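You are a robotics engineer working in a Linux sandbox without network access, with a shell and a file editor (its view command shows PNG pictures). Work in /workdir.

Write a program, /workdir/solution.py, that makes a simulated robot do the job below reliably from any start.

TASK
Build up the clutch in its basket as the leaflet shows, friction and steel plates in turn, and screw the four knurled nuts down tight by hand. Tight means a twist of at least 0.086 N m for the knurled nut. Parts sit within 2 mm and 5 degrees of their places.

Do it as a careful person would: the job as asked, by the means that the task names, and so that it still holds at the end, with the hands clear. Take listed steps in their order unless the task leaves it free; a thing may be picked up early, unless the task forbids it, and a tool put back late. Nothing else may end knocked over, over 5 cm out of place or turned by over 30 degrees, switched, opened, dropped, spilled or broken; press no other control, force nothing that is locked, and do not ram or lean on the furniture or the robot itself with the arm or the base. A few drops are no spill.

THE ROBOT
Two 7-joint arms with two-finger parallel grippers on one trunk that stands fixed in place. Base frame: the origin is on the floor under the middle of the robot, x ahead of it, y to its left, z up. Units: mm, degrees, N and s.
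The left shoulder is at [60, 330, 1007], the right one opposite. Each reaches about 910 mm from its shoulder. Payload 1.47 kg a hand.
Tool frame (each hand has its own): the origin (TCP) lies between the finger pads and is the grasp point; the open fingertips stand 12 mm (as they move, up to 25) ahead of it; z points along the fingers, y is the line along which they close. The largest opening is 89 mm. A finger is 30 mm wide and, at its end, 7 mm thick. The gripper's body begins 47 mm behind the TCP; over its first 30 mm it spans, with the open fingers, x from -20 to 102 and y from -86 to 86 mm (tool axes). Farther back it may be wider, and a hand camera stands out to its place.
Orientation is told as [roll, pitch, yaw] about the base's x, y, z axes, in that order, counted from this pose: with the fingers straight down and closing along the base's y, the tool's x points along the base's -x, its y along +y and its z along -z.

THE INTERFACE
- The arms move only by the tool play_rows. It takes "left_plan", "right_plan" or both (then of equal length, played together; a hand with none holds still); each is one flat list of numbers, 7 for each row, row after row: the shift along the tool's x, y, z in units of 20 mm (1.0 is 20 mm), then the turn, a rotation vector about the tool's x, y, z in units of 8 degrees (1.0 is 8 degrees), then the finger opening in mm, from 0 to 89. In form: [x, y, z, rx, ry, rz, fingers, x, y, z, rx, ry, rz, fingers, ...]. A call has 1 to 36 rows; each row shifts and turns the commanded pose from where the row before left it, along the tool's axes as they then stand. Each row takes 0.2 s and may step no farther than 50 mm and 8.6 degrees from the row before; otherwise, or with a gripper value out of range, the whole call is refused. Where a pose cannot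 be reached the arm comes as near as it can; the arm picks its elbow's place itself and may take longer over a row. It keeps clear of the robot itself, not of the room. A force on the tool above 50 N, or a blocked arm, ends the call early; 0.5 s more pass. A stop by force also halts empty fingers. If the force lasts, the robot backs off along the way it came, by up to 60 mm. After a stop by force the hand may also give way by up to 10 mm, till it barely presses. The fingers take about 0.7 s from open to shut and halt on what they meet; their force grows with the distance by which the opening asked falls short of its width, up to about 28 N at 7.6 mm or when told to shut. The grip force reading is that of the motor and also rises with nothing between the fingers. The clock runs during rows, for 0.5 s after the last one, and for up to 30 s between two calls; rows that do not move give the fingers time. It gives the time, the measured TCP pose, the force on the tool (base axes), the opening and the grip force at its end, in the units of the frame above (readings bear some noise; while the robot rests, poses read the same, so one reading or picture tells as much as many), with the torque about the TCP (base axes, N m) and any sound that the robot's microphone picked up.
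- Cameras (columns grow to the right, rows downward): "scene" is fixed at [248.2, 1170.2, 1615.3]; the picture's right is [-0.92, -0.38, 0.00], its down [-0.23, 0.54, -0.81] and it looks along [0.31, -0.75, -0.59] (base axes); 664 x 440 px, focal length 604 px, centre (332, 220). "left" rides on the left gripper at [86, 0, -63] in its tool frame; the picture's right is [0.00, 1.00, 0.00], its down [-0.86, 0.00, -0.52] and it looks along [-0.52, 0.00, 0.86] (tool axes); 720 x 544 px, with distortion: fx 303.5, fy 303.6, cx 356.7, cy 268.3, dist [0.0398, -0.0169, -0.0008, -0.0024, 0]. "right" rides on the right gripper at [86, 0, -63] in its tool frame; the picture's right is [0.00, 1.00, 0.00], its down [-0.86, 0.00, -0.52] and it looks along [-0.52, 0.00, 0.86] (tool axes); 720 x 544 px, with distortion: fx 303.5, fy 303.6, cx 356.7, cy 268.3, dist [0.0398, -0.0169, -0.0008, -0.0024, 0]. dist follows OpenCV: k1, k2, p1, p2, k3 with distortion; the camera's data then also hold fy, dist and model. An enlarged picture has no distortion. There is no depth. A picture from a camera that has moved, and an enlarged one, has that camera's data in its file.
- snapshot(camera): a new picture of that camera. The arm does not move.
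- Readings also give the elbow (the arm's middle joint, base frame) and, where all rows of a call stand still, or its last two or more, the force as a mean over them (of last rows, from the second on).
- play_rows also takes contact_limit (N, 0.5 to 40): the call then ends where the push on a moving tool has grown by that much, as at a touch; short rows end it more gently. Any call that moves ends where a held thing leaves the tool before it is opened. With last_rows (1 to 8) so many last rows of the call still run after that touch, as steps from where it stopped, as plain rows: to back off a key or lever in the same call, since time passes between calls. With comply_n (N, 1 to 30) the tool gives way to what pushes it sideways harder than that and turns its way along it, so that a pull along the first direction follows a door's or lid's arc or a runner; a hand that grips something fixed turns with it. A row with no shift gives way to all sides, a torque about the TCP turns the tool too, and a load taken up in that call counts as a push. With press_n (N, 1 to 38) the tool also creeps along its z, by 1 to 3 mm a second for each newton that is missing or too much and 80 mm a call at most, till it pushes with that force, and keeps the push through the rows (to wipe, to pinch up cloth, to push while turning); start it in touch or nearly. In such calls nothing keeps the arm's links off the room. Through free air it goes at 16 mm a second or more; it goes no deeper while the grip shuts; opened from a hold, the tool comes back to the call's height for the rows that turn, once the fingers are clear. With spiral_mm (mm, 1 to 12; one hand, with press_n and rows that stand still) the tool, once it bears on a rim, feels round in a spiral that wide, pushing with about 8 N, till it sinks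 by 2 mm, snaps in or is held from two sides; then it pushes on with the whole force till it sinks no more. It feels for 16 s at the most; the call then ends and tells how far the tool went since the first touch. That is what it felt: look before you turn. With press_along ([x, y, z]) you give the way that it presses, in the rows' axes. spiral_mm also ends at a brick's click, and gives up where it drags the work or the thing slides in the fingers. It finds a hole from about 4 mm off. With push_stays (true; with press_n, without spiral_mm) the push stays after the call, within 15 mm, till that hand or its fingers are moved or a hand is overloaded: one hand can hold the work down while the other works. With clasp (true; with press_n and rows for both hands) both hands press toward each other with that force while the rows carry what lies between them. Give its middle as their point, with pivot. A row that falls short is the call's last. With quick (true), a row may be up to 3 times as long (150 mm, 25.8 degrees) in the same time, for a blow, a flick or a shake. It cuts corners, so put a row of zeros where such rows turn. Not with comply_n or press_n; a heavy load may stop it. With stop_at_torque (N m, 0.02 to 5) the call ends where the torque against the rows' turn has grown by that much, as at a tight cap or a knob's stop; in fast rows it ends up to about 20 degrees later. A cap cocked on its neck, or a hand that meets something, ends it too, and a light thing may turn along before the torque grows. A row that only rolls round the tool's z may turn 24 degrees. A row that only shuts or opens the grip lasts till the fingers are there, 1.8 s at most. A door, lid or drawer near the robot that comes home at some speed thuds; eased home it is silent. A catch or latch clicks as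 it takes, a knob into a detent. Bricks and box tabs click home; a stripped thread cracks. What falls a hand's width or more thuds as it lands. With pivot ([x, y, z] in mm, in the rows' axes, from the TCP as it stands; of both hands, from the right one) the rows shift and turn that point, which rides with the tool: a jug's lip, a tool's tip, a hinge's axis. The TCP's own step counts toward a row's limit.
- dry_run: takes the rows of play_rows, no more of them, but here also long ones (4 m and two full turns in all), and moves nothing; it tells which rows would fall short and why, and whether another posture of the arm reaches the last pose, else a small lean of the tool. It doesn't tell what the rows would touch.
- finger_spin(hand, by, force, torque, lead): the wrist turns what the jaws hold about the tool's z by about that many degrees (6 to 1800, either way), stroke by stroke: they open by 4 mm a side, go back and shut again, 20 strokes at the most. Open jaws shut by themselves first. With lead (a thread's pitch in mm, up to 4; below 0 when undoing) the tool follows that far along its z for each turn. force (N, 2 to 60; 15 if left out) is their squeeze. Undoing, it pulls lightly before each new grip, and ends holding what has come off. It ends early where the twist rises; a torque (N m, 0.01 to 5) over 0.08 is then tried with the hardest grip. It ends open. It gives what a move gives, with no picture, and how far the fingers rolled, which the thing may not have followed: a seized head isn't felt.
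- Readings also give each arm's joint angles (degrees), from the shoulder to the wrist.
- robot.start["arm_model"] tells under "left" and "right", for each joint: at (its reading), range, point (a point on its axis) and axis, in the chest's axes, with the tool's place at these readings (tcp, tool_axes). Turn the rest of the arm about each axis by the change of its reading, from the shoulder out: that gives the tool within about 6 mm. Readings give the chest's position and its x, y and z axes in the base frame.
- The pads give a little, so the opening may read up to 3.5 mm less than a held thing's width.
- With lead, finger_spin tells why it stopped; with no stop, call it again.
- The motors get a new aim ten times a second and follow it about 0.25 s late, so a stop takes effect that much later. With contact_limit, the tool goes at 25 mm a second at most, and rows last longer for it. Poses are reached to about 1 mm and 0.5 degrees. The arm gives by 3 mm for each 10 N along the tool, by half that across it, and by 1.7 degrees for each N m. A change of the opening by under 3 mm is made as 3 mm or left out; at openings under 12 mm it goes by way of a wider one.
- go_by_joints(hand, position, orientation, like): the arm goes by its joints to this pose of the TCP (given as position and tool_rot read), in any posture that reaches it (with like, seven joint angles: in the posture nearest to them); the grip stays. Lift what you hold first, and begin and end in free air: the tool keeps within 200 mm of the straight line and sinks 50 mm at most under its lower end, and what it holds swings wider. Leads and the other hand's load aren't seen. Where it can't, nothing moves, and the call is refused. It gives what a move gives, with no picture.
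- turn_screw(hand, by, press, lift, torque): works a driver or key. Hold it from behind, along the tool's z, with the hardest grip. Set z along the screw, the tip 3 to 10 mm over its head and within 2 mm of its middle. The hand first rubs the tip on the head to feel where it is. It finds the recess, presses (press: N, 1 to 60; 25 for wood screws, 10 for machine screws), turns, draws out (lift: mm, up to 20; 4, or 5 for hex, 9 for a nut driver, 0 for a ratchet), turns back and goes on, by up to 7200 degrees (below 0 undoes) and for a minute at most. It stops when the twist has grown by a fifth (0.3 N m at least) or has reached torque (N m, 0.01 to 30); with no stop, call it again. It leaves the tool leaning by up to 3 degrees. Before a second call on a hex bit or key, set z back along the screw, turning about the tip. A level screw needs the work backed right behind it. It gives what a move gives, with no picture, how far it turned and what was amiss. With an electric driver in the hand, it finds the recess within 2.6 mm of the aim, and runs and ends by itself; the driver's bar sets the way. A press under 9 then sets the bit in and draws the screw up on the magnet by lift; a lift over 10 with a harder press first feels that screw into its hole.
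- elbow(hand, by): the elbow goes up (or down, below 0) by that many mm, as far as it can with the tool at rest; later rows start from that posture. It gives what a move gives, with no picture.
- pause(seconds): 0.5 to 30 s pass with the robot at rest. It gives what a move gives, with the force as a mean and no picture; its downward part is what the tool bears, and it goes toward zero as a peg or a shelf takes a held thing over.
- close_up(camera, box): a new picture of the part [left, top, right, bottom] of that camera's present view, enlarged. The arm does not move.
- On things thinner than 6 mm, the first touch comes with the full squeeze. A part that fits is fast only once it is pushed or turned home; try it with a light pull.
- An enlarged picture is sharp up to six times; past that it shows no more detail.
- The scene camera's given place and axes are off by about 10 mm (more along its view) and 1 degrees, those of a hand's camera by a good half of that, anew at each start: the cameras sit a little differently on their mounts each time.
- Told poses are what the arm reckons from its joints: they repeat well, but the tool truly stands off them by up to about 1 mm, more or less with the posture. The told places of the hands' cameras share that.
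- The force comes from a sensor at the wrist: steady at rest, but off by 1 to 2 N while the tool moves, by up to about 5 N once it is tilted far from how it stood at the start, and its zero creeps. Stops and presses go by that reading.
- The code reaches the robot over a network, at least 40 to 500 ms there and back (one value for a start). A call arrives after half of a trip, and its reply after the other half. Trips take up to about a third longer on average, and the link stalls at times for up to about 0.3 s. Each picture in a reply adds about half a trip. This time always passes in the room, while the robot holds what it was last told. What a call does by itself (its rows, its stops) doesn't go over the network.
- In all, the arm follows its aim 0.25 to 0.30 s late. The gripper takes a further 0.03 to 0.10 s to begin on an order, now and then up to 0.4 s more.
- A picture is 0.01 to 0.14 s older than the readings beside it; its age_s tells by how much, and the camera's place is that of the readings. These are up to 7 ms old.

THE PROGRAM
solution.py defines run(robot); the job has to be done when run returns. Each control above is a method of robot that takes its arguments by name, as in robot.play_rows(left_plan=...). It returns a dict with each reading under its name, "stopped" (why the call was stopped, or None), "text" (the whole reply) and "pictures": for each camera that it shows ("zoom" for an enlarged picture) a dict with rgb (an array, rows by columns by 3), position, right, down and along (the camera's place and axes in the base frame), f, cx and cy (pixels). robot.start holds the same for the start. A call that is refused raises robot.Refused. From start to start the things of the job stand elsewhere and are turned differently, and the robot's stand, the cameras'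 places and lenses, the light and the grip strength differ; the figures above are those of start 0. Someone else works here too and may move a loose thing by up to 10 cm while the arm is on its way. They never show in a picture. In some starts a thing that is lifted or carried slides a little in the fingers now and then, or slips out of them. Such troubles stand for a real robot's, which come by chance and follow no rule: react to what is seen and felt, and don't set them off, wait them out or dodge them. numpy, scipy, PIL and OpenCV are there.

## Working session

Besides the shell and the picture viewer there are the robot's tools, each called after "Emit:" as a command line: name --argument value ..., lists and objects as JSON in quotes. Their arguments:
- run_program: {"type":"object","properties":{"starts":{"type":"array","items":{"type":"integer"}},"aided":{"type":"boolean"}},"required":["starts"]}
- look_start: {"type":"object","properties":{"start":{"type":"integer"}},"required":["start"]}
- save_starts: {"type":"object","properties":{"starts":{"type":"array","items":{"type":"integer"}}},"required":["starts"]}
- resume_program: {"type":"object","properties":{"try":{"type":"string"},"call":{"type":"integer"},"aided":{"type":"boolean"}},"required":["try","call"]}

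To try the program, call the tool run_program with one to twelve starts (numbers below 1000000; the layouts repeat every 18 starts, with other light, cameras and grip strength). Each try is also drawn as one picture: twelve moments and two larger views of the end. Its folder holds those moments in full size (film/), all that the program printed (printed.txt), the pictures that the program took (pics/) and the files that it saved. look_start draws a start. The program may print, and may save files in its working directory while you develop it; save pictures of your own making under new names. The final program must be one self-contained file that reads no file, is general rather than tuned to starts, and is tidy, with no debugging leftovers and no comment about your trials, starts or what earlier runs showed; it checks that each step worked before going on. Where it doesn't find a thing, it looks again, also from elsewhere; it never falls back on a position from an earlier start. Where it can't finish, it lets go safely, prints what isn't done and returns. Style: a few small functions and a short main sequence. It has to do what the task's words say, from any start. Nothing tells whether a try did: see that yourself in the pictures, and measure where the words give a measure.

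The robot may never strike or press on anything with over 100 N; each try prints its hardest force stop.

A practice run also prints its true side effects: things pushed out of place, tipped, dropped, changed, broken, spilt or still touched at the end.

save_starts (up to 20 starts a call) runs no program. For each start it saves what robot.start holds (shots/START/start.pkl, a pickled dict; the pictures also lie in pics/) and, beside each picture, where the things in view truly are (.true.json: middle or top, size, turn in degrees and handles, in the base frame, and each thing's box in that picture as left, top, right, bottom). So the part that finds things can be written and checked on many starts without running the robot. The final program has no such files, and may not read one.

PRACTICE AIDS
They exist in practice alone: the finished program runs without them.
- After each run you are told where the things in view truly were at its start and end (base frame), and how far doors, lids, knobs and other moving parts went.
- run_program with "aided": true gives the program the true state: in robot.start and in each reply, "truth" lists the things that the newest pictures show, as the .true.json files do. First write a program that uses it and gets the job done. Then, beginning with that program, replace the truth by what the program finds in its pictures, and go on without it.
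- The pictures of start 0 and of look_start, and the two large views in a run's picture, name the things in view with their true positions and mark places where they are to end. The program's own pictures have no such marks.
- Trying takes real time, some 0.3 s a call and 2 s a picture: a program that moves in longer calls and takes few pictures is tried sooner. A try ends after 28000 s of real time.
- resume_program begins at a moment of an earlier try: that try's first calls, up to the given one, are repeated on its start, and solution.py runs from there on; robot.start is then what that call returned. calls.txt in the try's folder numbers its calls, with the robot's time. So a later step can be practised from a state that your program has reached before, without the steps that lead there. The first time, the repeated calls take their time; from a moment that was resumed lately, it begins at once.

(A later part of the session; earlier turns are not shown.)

View /workdir/dev/show.png

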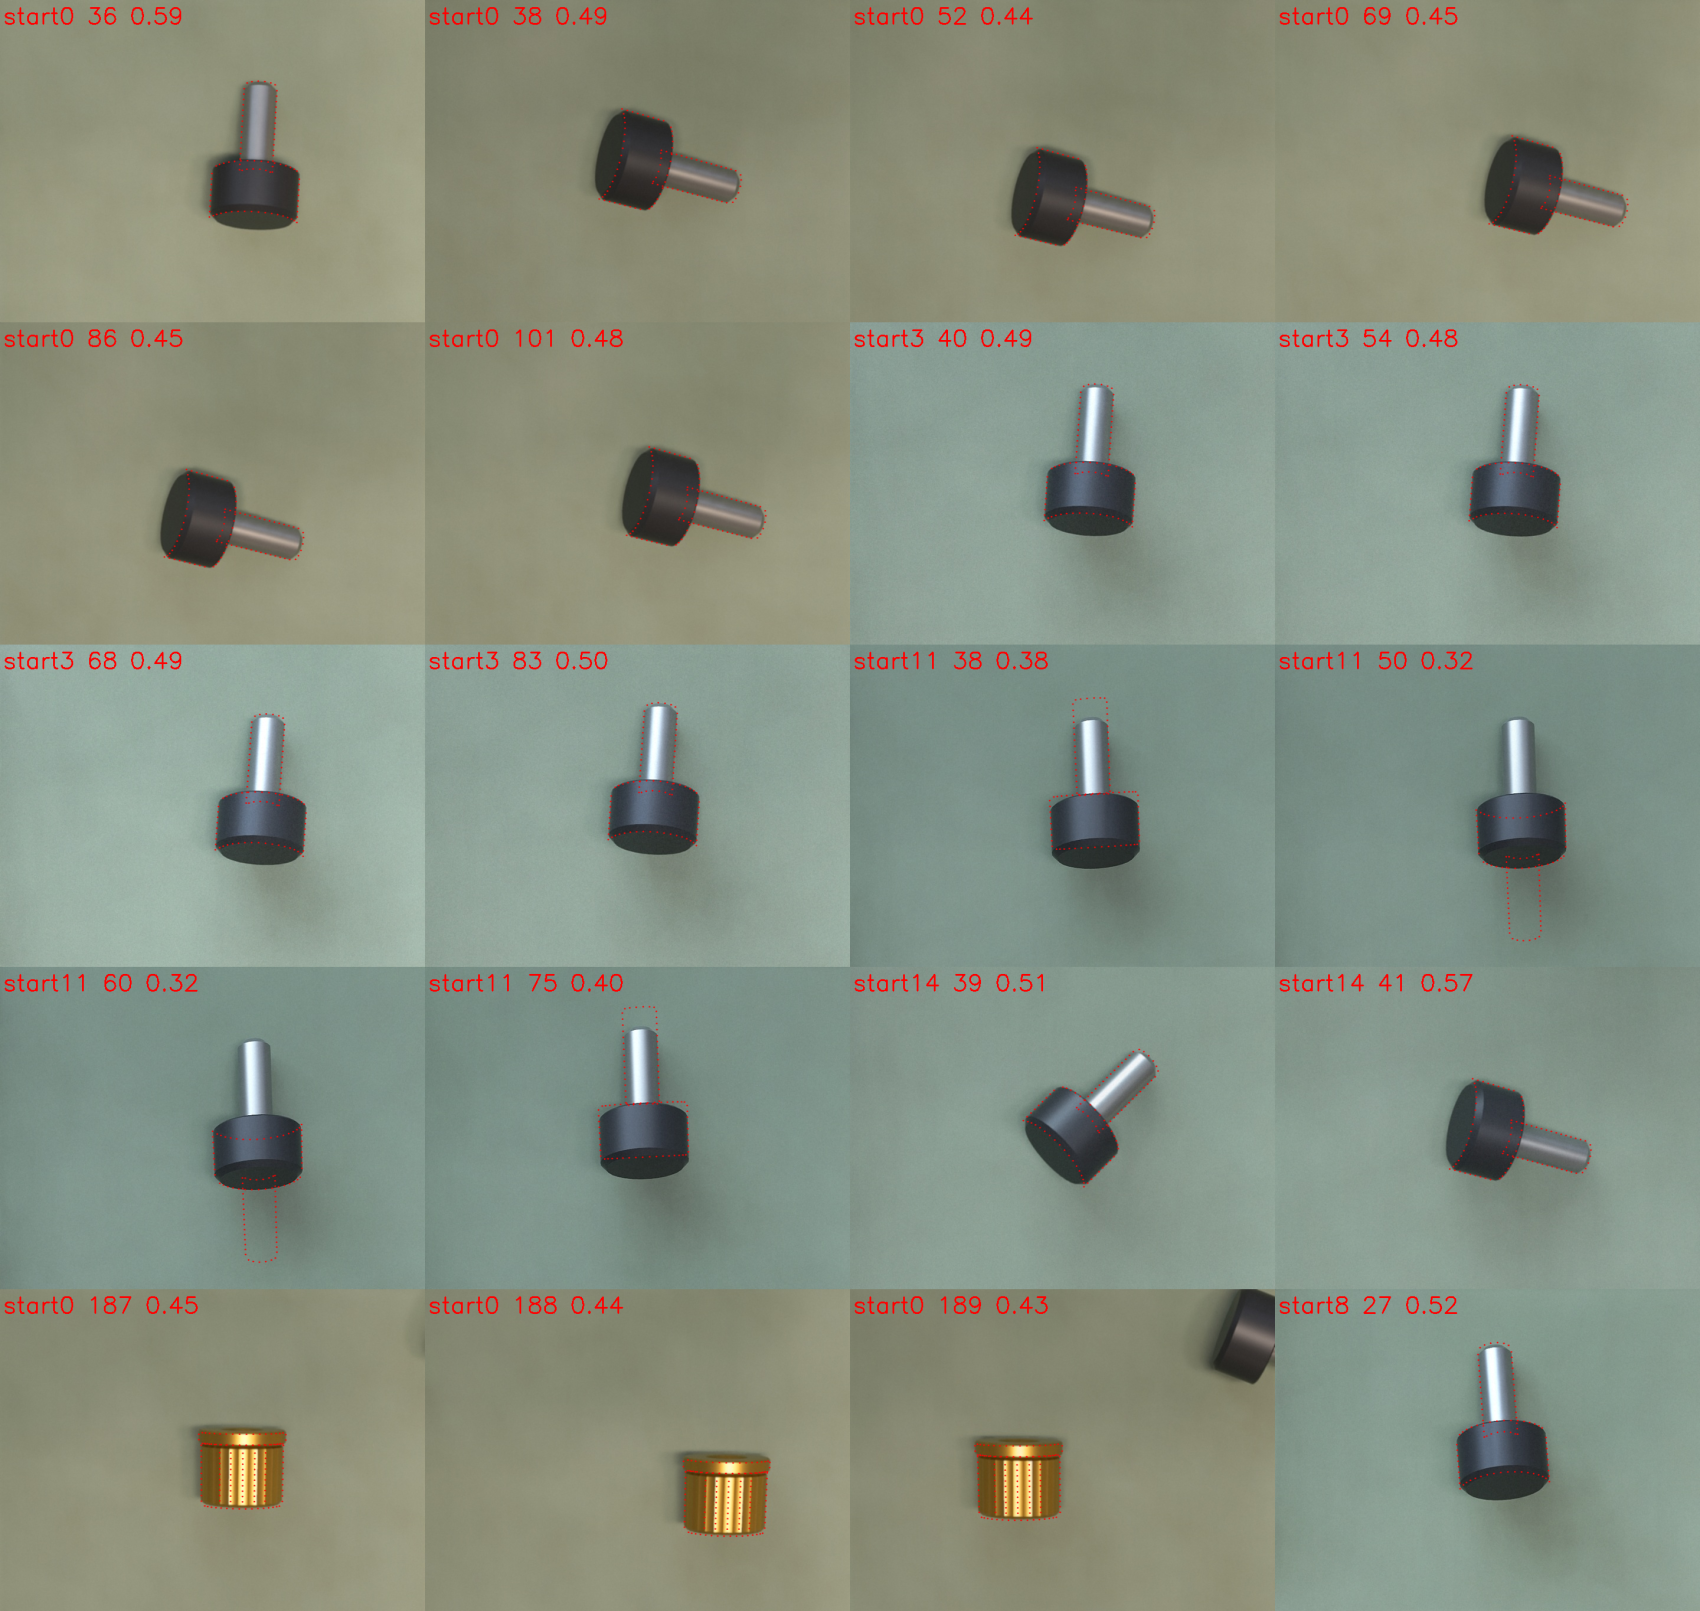

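```bash
cd /workdir; wc -l src/*.py; cat src/a_geo.py; cat src/b_see.py
```

```text
  161 src/a_geo.py
  174 src/b_see.py
  132 src/c_arm.py
  639 src/d_job.py
 1106 total
"""Build up a motorcycle clutch in its basket and screw its four knurled nuts down.

The parts are found by fitting models of their edges to the hand cameras' pictures.
Poses are 4x4 matrices in the base frame, in mm and degrees.  A part's origin is the
middle of its underside.
"""
from contextlib import suppress
from dataclasses import dataclass, replace
from itertools import product

import cv2
import numpy as np
from numpy.linalg import inv, norm
from scipy.ndimage import maximum_filter
from scipy.optimize import least_squares
from scipy.spatial.transform import Rotation


class Trouble(Exception):
    """A step did not work."""


# ---------------------------------------------------------------- poses

def shift(x=0., y=0., z=0., rx=0., ry=0., rz=0.):
    """The pose with this place and rotation vector."""
    pose = np.eye(4)
    pose[:3, :3] = Rotation.from_rotvec([rx, ry, rz], degrees=True).as_matrix()
    pose[:3, 3] = x, y, z
    return pose


def between(a, b):
    """The six numbers of the shift that leads from pose a to pose b."""
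    step = inv(a) @ b
    return np.r_[step[:3, 3], Rotation.from_matrix(step[:3, :3]).as_rotvec(degrees=True)]


def raised(pose, height):
    return shift(z=height) @ pose


def yaw_of(pose):
    return np.degrees(np.arctan2(pose[1, 0], pose[0, 0]))


def tilt_of(pose):
    return np.degrees(np.arccos(np.clip(pose[2, 2], -1, 1)))


def apart(a, b):
    """The level distance between two poses."""
    return norm(a[:2, 3] - b[:2, 3])


def wrap(angle, period=360.):
    return (angle + period / 2) % period - period / 2


def hand_pose(point, heading, lean, ahead=0.):
    """Fingers down and leaning toward the heading, with the point that far ahead of the TCP."""
    return shift(*point, rz=heading) @ shift(ry=-lean) @ shift(rx=180) @ shift(z=-ahead)


# ---------------------------------------------------------------- the parts' edges
# An edge model has one row for each sample: a point and the edge's direction there.

def arc(radius, z, count, start=0, end=360, x=0):
    a = np.radians(start + (np.arange(count) + .5) * (end - start) / count)
    return np.c_[x + radius * np.cos(a), radius * np.sin(a), z + 0 * a, -np.sin(a), np.cos(a), 0 * a]


def line(p, q, count):
    way = np.subtract(q, p)
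    return np.c_[p + np.outer((np.arange(count) + .5) / count, way), np.tile(way / norm(way), (count, 1))]


def tooth(root, tip, half, z, count):
    return np.vstack([line((tip, -.85 * half, z), (tip, .85 * half, z), count + 1)]
                     + [line((root, y, z), (tip, y, z), count) for y in (half, -half)])


def placed(edges, pose):
    return np.c_[edges[:, :3] @ pose[:3, :3].T + pose[:3, 3], edges[:, 3:] @ pose[:3, :3].T]


def around(count, *edges, start=0):
    return np.vstack([placed(np.vstack(edges), shift(rz=start + 360 * i / count)) for i in range(count)])


def drum(radius, start, end):
    """The edges of a cylinder round z that show from above when it lies with its -x side up."""
    return np.vstack([line((0, y, start), (0, y, end), int(end - start)) for y in (radius, -radius)]
                     + [arc(radius, z, int(2 * radius), 110, 250) for z in (start, end)])


@dataclass(eq=False)
class Part:
    name: str
    edges: np.ndarray
    period: float       # the turn after which it looks the same; 0 if it is round
    colour: tuple       # ranges of hue and saturation
    face: tuple         # radius and height of a ring on it that has this colour
    rest: float         # how high above the bench it is laid out
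    width: float = 0    # the fingers' opening when they meet it
    posture: np.ndarray = None    # of a fallen part: the upright part's pose in its frame

    @property
    def radius(self):
        return norm(self.edges[:, :2], axis=1).max()

    @property
    def middle(self):
        return np.r_[0, 0, self.edges[:, 2].mean(), 1]

    def fallen(self, posture, period, *edges):
        """The part upside down, or on its side with its top toward x and the origin under its thickest stretch."""
        return replace(self, name=f'fallen {self.name}', edges=placed(np.vstack(edges), posture),
                       period=period, face=(5, 12), posture=posture)


ANY, GREY, DARK = (0, 360, 0, 1), (0, 360, 0, .3), (0, 360, 0, .42)
BROWN, BRASS, GREEN, BLUE = (3, 34, .17, .8), (28, 70, .15, 1), (65, 170, .13, 1), (195, 250, .3, 1)
RAILS, BOARD = 9, 18                  # the tops of the plates' racks and of the small parts' board
SPLINES, RIM, KNOB, STUD_TOP = 21.4, 30, 43.5, 58    # heights in the clutch, from the basket's floor

BASKET = Part('basket', np.vstack([
    around(8, arc(54.1, RIM, 8, 11, 34), arc(56.9, RIM, 8, 11, 34), arc(52.6, 28, 8, 11, 34),
           *[line((52.8, y, z), (55.8, y, z), 4) for y, z in ((9, RIM), (-9, RIM), (7.5, 28), (-7.5, 28))]),
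    arc(3.15, 20.2, 20), around(4, arc(7, 20.2, 5, 20, 70), tooth(7.2, 9.5, .9, 20.2, 3))]), 90, GREY, (25, 0), 37)
HUB = Part('hub', np.vstack([
    arc(51, 3.3, 100), arc(32.05, 21.4, 80), arc(12.9, 21, 40),
    around(12, arc(35.6, 21.4, 4, 7, 23), tooth(36, 39.55, 1.25, 21.4, 2)),
    around(4, arc(1.9, STUD_TOP, 12, x=25.1), start=45)]), 90, GREY, (34, 21.4), 0, 56)
FRICTION = Part('friction plate', around(
    8, arc(40.6, 3, 12, 0, 45), arc(51.55, 3, 8, 9, 36), tooth(52, 57.55, 6.35, 3, 4)), 45, BROWN, (46, 3), RAILS, 63)
STEEL = Part('steel plate', around(
    12, arc(50.9, 2, 10, 0, 30), arc(40, 2, 3, -6, 6),
    placed(tooth(39.3, 36.9, 5.25, 2, 3), shift(rz=15))), 30, GREY, (46, 2), RAILS, 55)
STEEL_RIM = Part('steel plate', arc(50.9, 2, 120), 0, GREY, (46, 2), RAILS)   # the hub hides its teeth
PRESSURE = Part('pressure plate', np.vstack([
    arc(50.6, 4.4, 100), arc(11.5, 22, 40), around(4, arc(31.1, 4.4, 6, 11, 30), arc(31.1, 4.4, 6, 60, 79)),
    around(4, arc(4.7, 5, 16, x=25.1), arc(8.5, 5, 20, x=25.1), start=45)]), 90, BLUE, (42, 4.4), RAILS, 25)
# A round part is fitted with its x toward the camera, on which side its lower edges show.
LIFTER = Part('lifter', np.vstack([
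    arc(8, 23.6, 40), arc(8, 16, 12, -55, 55), arc(2.7, 0, 6, -55, 55)]), 0, DARK, (4, 25), BOARD - 15.7, 16)
SPRING = Part('spring', np.vstack([
    arc(7.22, 24, 40), arc(5, 24, 28), arc(7.22, 0, 14, -55, 55)]), 0, GREEN, (6.1, 24), BOARD, 14.5)
NUT = Part('nut', np.vstack([
    arc(7.35, 14, 30), arc(7.9, 13.4, 30), arc(3.6, 14, 24), arc(8.45, .2, 14, -55, 55)]),
    0, BRASS, (5.5, 14), BOARD, 16)
STUD = Part('stud', np.vstack([arc(1.9, 0, 16), arc(3, -1.1, 24)]), 0, ANY, (1, 0), 0)
WOOD = Part('board', arc(11, 0, 8), 0, (15, 55, .3, 1), (11, 0), BOARD)    # a spot of it, round a small part
FALLEN = {
    LIFTER: (LIFTER.fallen(shift(-20, 0, 8, ry=90), 360, drum(8, 16, 25), drum(3, 0, 16)),
             LIFTER.fallen(shift(-19, 0, 2.7, ry=72), 360, drum(8, 16, 25), drum(3, 0, 16)),
             LIFTER.fallen(shift(z=25, ry=180), 0, arc(8, 16, 40), arc(3, .6, 40))),
    SPRING: (SPRING.fallen(shift(-12, 0, 7.2, ry=90), 180, drum(7.1, 0, 24)),),
    NUT: (NUT.fallen(shift(-7, 0, 8.3, ry=92), 360, drum(8.45, 0, 2), drum(8, 2, 13.8),
                     *[line((x, y, 3), (x, y, 13), 10) for x, y in arc(7.7, 0, 5, 137, 223)[:, :2]]),
          NUT.fallen(shift(z=14, ry=180), 0, arc(8.2, 0, 40), arc(4.1, 0, 24)))}


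# ---------------------------------------------------------------- seeing

# How far a fit may depart from its guess: x, y, z and the turns about them.
RESTING = (5, 5, .02, .01, .01, 5)
LEVEL = (5, 5, 5, .01, .01, 5)
FREE = (5, 5, 5, 5, 5, 5)


class View:
    """An enlarged picture and the pose of the camera that took it."""

    def __init__(self, picture, mount):
        u, _, vt = np.linalg.svd(np.column_stack([picture[axis] for axis in ('right', 'down', 'along')]))
        self.told = shift(*picture['position'])
        self.told[:3, :3] = u @ vt
        self.pose = self.told @ mount
        self.focal, self.centre = picture['f'], np.array([picture['cx'], picture['cy']])
        self.rgb = picture['rgb']
        self.image = cv2.GaussianBlur(16 * np.sqrt(self.rgb.astype(np.float32)), (0, 0), .8)

    def pixels(self, points):
        q = (points - self.pose[:3, 3]) @ self.pose[:3, :3]
        return self.centre + self.focal * q[..., :2] / np.maximum(q[..., 2:], 1)

    def sample(self, pixels):
        at = pixels.astype(np.float32)
        return cv2.remap(self.image, at[..., 0], at[..., 1], cv2.INTER_LINEAR, borderMode=cv2.BORDER_REPLICATE)

    def shows(self, pixels):
        return ((pixels > 3) & (pixels < np.array(self.image.shape[1::-1]) - 4)).all(-1)

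    def from_above(self, pose, half, step):
        """The square round a pose in its own plane, as if seen from straight above."""
        span = np.arange(-half, half + 1) * step
        pixels = self.pixels(pose[:3, 3] + span[:, None, None] * pose[:3, 1] + span[:, None] * pose[:3, 0])
        return self.sample(pixels), self.shows(pixels)

    def nearest_edges(self, edges, reach):
        """For each sample: the pixel of the edge within reach, the edge's normal and its weight."""
        at = self.pixels(edges[:, :3])
        along = self.pixels(edges[:, :3] + .1 * edges[:, 3:]) - at
        along /= norm(along, axis=1, keepdims=True) + 1e-9
        normal = along @ [[0, 1], [-1, 0]]
        offsets = np.arange(-reach - 2, reach + 2.1, .5)
        across = at[:, None] + offsets[:, None] * normal[:, None]
        profile = np.mean([self.sample(across + k * along[:, None]) for k in (-2, 0, 2)], axis=0)
        slope = norm(profile[:, 2:] - profile[:, :-2], axis=-1)
        before, here, after, offsets = slope[:, :-2], slope[:, 1:-1], slope[:, 2:], offsets[2:-2]
        merit = (here >= after) * (here > before) * here / (here + 10) * np.exp(-(offsets / reach) ** 2)
        best = np.arange(len(at)), merit.argmax(1)
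        bend = np.minimum(before[best] - 2 * here[best] + after[best], -1e-6)
        offset = offsets[best[1]] + np.clip((before[best] - after[best]) / bend / 4, -.25, .25)
        weight = self.shows(at) * (merit[best] > 0) * np.clip((here[best] - 2) / 8, 0, 1)
        return at + offset[:, None] * normal, normal, weight

    def has_colour(self, part, pose):
        ring = self.pixels(placed(arc(*part.face, 60), pose)[None, :, :3])
        rgb = np.median((self.sample(ring)[0] / 16) ** 2, axis=0)
        hue, saturation, _ = cv2.cvtColor(rgb[None, None] / 255, cv2.COLOR_RGB2HSV)[0, 0]
        glare = part.colour is BRASS and rgb[1] > 205
        return glare or part.colour[0] <= hue <= part.colour[1] and part.colour[2] <= saturation <= part.colour[3]

    def clutter(self, pose, half):
        """From above, at 1 mm a pixel: 0 where the bench is bare, 1 where something less green lies on it."""
        image, _ = self.from_above(pose, half, 1.)
        redness = np.log((image[..., 0] + 8) / (image[..., 1] + 8))
        return np.clip((redness - np.median(redness)) / .05 - .7, 0, 1)

    def patches(self, part, middle, reach):
        """The places within reach where a small patch, compared with the bench, has a small part's colour."""
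        image, shown = self.from_above(middle, reach, 1.)
        r, g, b = np.moveaxis(2 * np.log((image + 1) / np.median(image[shown], axis=0)), 2, 0)
        mask = np.float32(shown & {LIFTER: (g < -.35) & (r - g < .3) & (b - g > .08),
                                   SPRING: (g - r > .2) & (g - b > .15),
                                   NUT: (g - b > .55) & (r - g > .1)}[part])
        share = cv2.GaussianBlur(mask, (0, 0), 4) - cv2.GaussianBlur(mask, (0, 0), 12)
        rows, columns = np.nonzero((share == maximum_filter(share, 27)) & (share > .3))
        return [middle @ shift(c - reach, r - reach) for r, c in zip(rows, columns)]

    def facing(self, pose):
        """The turn about its z after which the pose's x points toward the camera."""
        x, y = (inv(pose) @ self.pose)[:2, 3]
        return shift(rz=np.degrees(np.arctan2(y, x)))


def solve(model, spread, reaches):
    """The numbers x for which the (view, edges) pairs of model(x) match, and the share that does."""
    x, stiffness = np.zeros(len(spread)), np.diag(1 / np.square(spread))

    def misses(x):
        return np.concatenate([((view.pixels(edges[:, :3]) - pixel) * normal).sum(1)
                               for (view, edges), (pixel, normal, _) in zip(model(x), seen)])

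    for reach in reaches:
        seen = [view.nearest_edges(edges, reach) for view, edges in model(x)]
        weight, miss, step = np.concatenate([s[2] for s in seen]), misses(x), np.zeros(len(x))
        slope = np.column_stack([(misses(x + 1e-3 * e) - miss) / 1e-3 for e in np.eye(len(x))])
        for _ in range(6):
            weighted = slope.T * weight / (1 + ((miss + slope @ step) / (reach / 4)) ** 2)
            step = -np.linalg.solve(weighted @ slope + stiffness, weighted @ miss + stiffness @ x)
        x = x + step
    return x, np.mean((abs(misses(x)) < 1.2) * weight)


def fit(view, part, guess, spread):
    """The pose near the guess at which the part's edges match the view, and how well they do."""
    turn = np.eye(4)
    if not part.period:
        turn, spread = view.facing(guess), (*spread[:5], .01)
    x, score = solve(lambda x: [(view, placed(part.edges, guess @ turn @ shift(*x)))], spread, (10, 7, 5, 4, 3, 2, 2))
    return guess @ turn @ shift(*x) @ inv(turn), score


def edge_field(image, shown):
    """Each pixel's edge direction, as cosine and sine of twice its angle, weak where it is faint."""
    image = cv2.GaussianBlur(image, (0, 0), .7)
    dx, dy = cv2.Sobel(image, -1, 1, 0), cv2.Sobel(image, -1, 0, 1)
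    field = np.dstack([(dy * dy - dx * dx).sum(2), -2 * (dx * dy).sum(2)])
    field *= (shown / ((dx * dx + dy * dy).sum(2) + 1200))[..., None]
    return cv2.GaussianBlur(field, (0, 0), .8)


def likely_poses(view, part, guess, reach):
    """The best few places and turns within reach of the guess, in its plane, for the part's edges."""
    step = max(part.radius / 50, reach / 300 if part.period else min(.3, reach / 40))
    size, span = int(part.radius / step) + 2, int(reach / step) + 1
    levels = 4 * np.round(part.edges[:, 2] / 4)
    turns = np.arange(0, part.period or 1, 3 if part.radius > 30 else 6)
    match = 0
    for level in np.unique(levels) if part.period else [levels.max()]:
        edges = part.edges[levels == level]
        field = edge_field(*view.from_above(guess @ shift(z=edges[:, 2].mean()), size + span, step))
        stencils = np.zeros((len(turns), 2 * size + 1, 2 * size + 1, 2), np.float32)
        for stencil, turn in zip(stencils, turns):
            x, y, _, dx, dy, _ = placed(edges, shift(rz=turn)).T
            cells = tuple(np.round(np.array([y, x]) / step).astype(int) + size)
            np.add.at(stencil, cells, np.c_[dx * dx - dy * dy, 2 * dx * dy] / len(part.edges))
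        match = match + np.array([cv2.matchTemplate(field, stencil, cv2.TM_CCORR) for stencil in stencils])
    best = match.max(0)
    rows, columns = np.nonzero((best == maximum_filter(best, size)) & (best > .15))
    return [guess @ shift((c - span) * step, (r - span) * step, rz=wrap(turns[match[:, r, c].argmax()], part.period or 1))
            for _, r, c in sorted(zip(-best[rows, columns], rows, columns))[:16]]


def spot(view, part, guess, reach, spread=LEVEL, least=.4, heights=(0,)):
    """All poses within reach of the guess at which the view shows the part, the best match first."""
    guesses = [raised(guess, height) for height in heights]
    fits = [fit(view, part, pose, spread) for near in guesses for pose in [near] + likely_poses(view, part, near, reach)]
    fits.sort(key=lambda result: -result[1])
    return [pose for pose, score in fits if score > least and view.has_colour(part, pose)]


def find_mount(views, poses, part):
    """The camera's true pose relative to its told one, from several views of one part."""
    in_camera = [inv(view.pose) @ pose for view, pose in zip(views, poses)]
    leeway = np.array([6, 6, 6, .7, .7, .7])

    def scatter(x):
        places = np.array([(view.told @ shift(*x) @ seen)[:3, 3] for view, seen in zip(views, in_camera)])
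        return np.r_[(places - places.mean(0)).ravel() / .3, x / leeway]

    mount = shift(*least_squares(scatter, np.zeros(6), loss='soft_l1').x)
    pose = views[-1].told @ mount @ in_camera[-1]
    pose = shift(*pose[:3, 3], rz=yaw_of(pose))

    def model(x):
        for view in views:
            view.pose = view.told @ mount @ shift(*x[:6])
        return [(view, placed(part.edges, pose @ shift(*x[6:]))) for view in views]

    x, score = solve(model, (*leeway, *LEVEL), (8, 6, 4, 3, 2, 2))
    return mount @ shift(*x[:6]), pose @ shift(*x[6:]), score
```

```bash
cd /workdir; cat src/c_arm.py
```

```text
# ---------------------------------------------------------------- an arm

CAMERA = shift(86, 0, -63) @ shift(ry=-31.2) @ shift(rz=90)   # in the tool's frame


def tip(opening):
    """How far the fingertips, which swing on an arc, stand ahead of the TCP."""
    return np.sqrt(54.7 ** 2 - (opening / 2 - 9) ** 2) - 30.3


TIP = tip(16)


def lowest_tip(tool, opening=16):
    return tool[2, 3] + tip(opening) * tool[2, 2] - 15 * abs(tool[2, 0]) - (opening / 2 + 7) * abs(tool[2, 1])


def straight(start, end, step=40.):
    """Poses on the way from start to end, one for each row."""
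    way = between(start, end)
    rows = int(np.ceil(max(1, norm(way[:3]) / step, norm(way[3:]) / 8.52)))
    return [start @ shift(*way * i / rows) for i in range(1, rows + 1)]


class Arm:
    def __init__(self, robot, side):
        self.robot, self.side, self.reading = robot, side, robot.start
        self.sign = 1 if side == 'left' else -1
        self.shoulder = np.add(robot.start['chest position'], (60, 330 * self.sign, 0))
        self.aim, self.opening, self.mount = self.pose, 89., np.eye(4)

    def read(self, name):
        return np.array(self.reading[f'{self.side}_{name}'])

    @property
    def pose(self):
        pose = shift(*self.read('position'))
        pose[:3, :3] = Rotation.from_euler('xyz', self.read('tool_rot'), degrees=True).as_matrix() * [-1, 1, -1]
        return pose

    def bearing(self, pose):
        """The heading from the shoulder to a pose."""
        x, y = pose[:2, 3] - self.shoulder[:2]
        return np.degrees(np.arctan2(y, x))

    def reaches(self, tool):
        """Whether the wrist, 247 mm behind the TCP and 76 mm off its axis, can get there."""
        axis = tool[:3, 2]
        wrist = tool[:3, 3] - 247 * axis - self.shoulder
        aside = wrist - (wrist @ axis) * axis
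        return norm(wrist - 76 * aside / norm(aside)) < 640 and abs(yaw_of(tool)) < 115

    def within_reach(self, tool):
        """The pose, leaning away from the shoulder by as much more as it takes to reach it."""
        tips = shift(*(tool @ shift(z=TIP))[:3, 3], rz=self.bearing(tool))
        leaning = [tips @ shift(ry=-more) @ inv(tips) @ tool for more in np.arange(0, 20, .5)]
        return next(filter(self.reaches, leaning), tool)

    def play(self, steps, **options):
        """Go through (pose, opening) steps.  Tells whether they were stopped on the way."""
        starts = [self.aim] + [pose for pose, _ in steps]
        steps = [(pose, opening) for start, (end, opening) in zip(starts, steps) for pose in straight(start, end, 45)]
        for first in range(0, len(steps), 36):
            plan, aims = [], [self.aim]
            for pose, self.opening in steps[first:first + 36]:
                row = between(aims[-1], pose)
                row = np.r_[row[:3].round(1), row[3:].round(2)]
                plan += [*(row / [20, 20, 20, 8, 8, 8]).tolist(), float(self.opening)]
                aims.append(aims[-1] @ shift(*row))
            self.reading, self.aim = self.robot.play_rows(**{f'{self.side}_plan': plan}, **options), aims[-1]
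            if 'press_n' in options:
                self.aim = self.pose
            if self.reading['stopped'] or 'out of reach' in self.reading['text']:
                here = self.pose
                passed = [a @ shift(*between(a, b) * t) for a, b in zip(aims, aims[1:]) for t in np.linspace(0, 1, 11)]
                nearest = min(passed, key=lambda pose: norm(between(pose, here)))
                self.aim = nearest if norm(between(nearest, here)) < 3 else here
                return True
        return False

    def rows(self, *poses, opening=None, step=40., rest=2):
        way = [self.aim]
        for pose in poses:
            way += straight(way[-1], pose, step)
        return [(pose, self.opening if opening is None else opening) for pose in way[1:] + way[-1:] * rest]

    def go(self, *poses, rest=2, **how):
        """Move through free air.  After a longer rest, the aim is drawn toward where the arm really is."""
        if self.play(self.rows(*map(self.within_reach, poses), rest=rest, **how)):
            raise Trouble(f'the {self.side} arm was stopped on its way')
        if rest > 2:
            self.aim = self.aim @ shift(*.6 * between(self.aim, self.pose))

    def travel(self, pose, floor, **how):
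        """Go up to the floor's height if the fingers are lower, across, and then down to the pose."""
        start, end = (raised(p, max(0, floor - lowest_tip(p))) for p in (self.aim, pose))
        self.go(*[p for p, q in ((start, self.aim), (end, pose)) if p[2, 3] > q[2, 3] + .5], pose, **how)

    def settle(self, pose, within=.5):
        """Go to the pose and take out what the arm stands off it."""
        for _ in range(4):
            if norm((self.pose - self.within_reach(pose))[:3, 3] * (1, 1, .5)) > within:
                self.go(pose, rest=3)

    def lower(self, depth, limit=4.):
        """Go down gently until something is felt.  Tells how far short of the depth it stopped."""
        goal = raised(self.aim, -depth)
        self.play(self.rows(goal, step=5.), contact_limit=limit)
        return self.pose[2, 3] - goal[2, 3]

    def jaws(self, opening):
        self.play(self.rows(opening=opening, rest=3))
        return self.read('gripper_width')

    def look(self, point, size):
        """An enlarged picture round the point, size mm high there."""
        camera = self.pose @ CAMERA @ self.mount
        q = (inv(camera) @ np.r_[point[:3], 1])[:3]
        half = min(152 * size / q[2], 270) * np.array([1.32, 1])
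        centre = np.clip((357, 268) + 303.5 * q[:2] / q[2], half, (720, 544) - half)
        box = np.r_[centre - half, centre + half].tolist()
        return View(self.robot.close_up(camera=self.side, box=box)['pictures']['zoom'], self.mount)

    def unfold(self):
        """Turn the hand until its camera is on the far side, and stand by."""
        self.go(hand_pose((520, 320 * self.sign, 1050), -95 * self.sign, 0), rest=0)
        self.stand_by()

    def stand_by(self):
        self.travel(hand_pose((520, 370 * self.sign, 1000), 0, 0), 900, rest=0)
```

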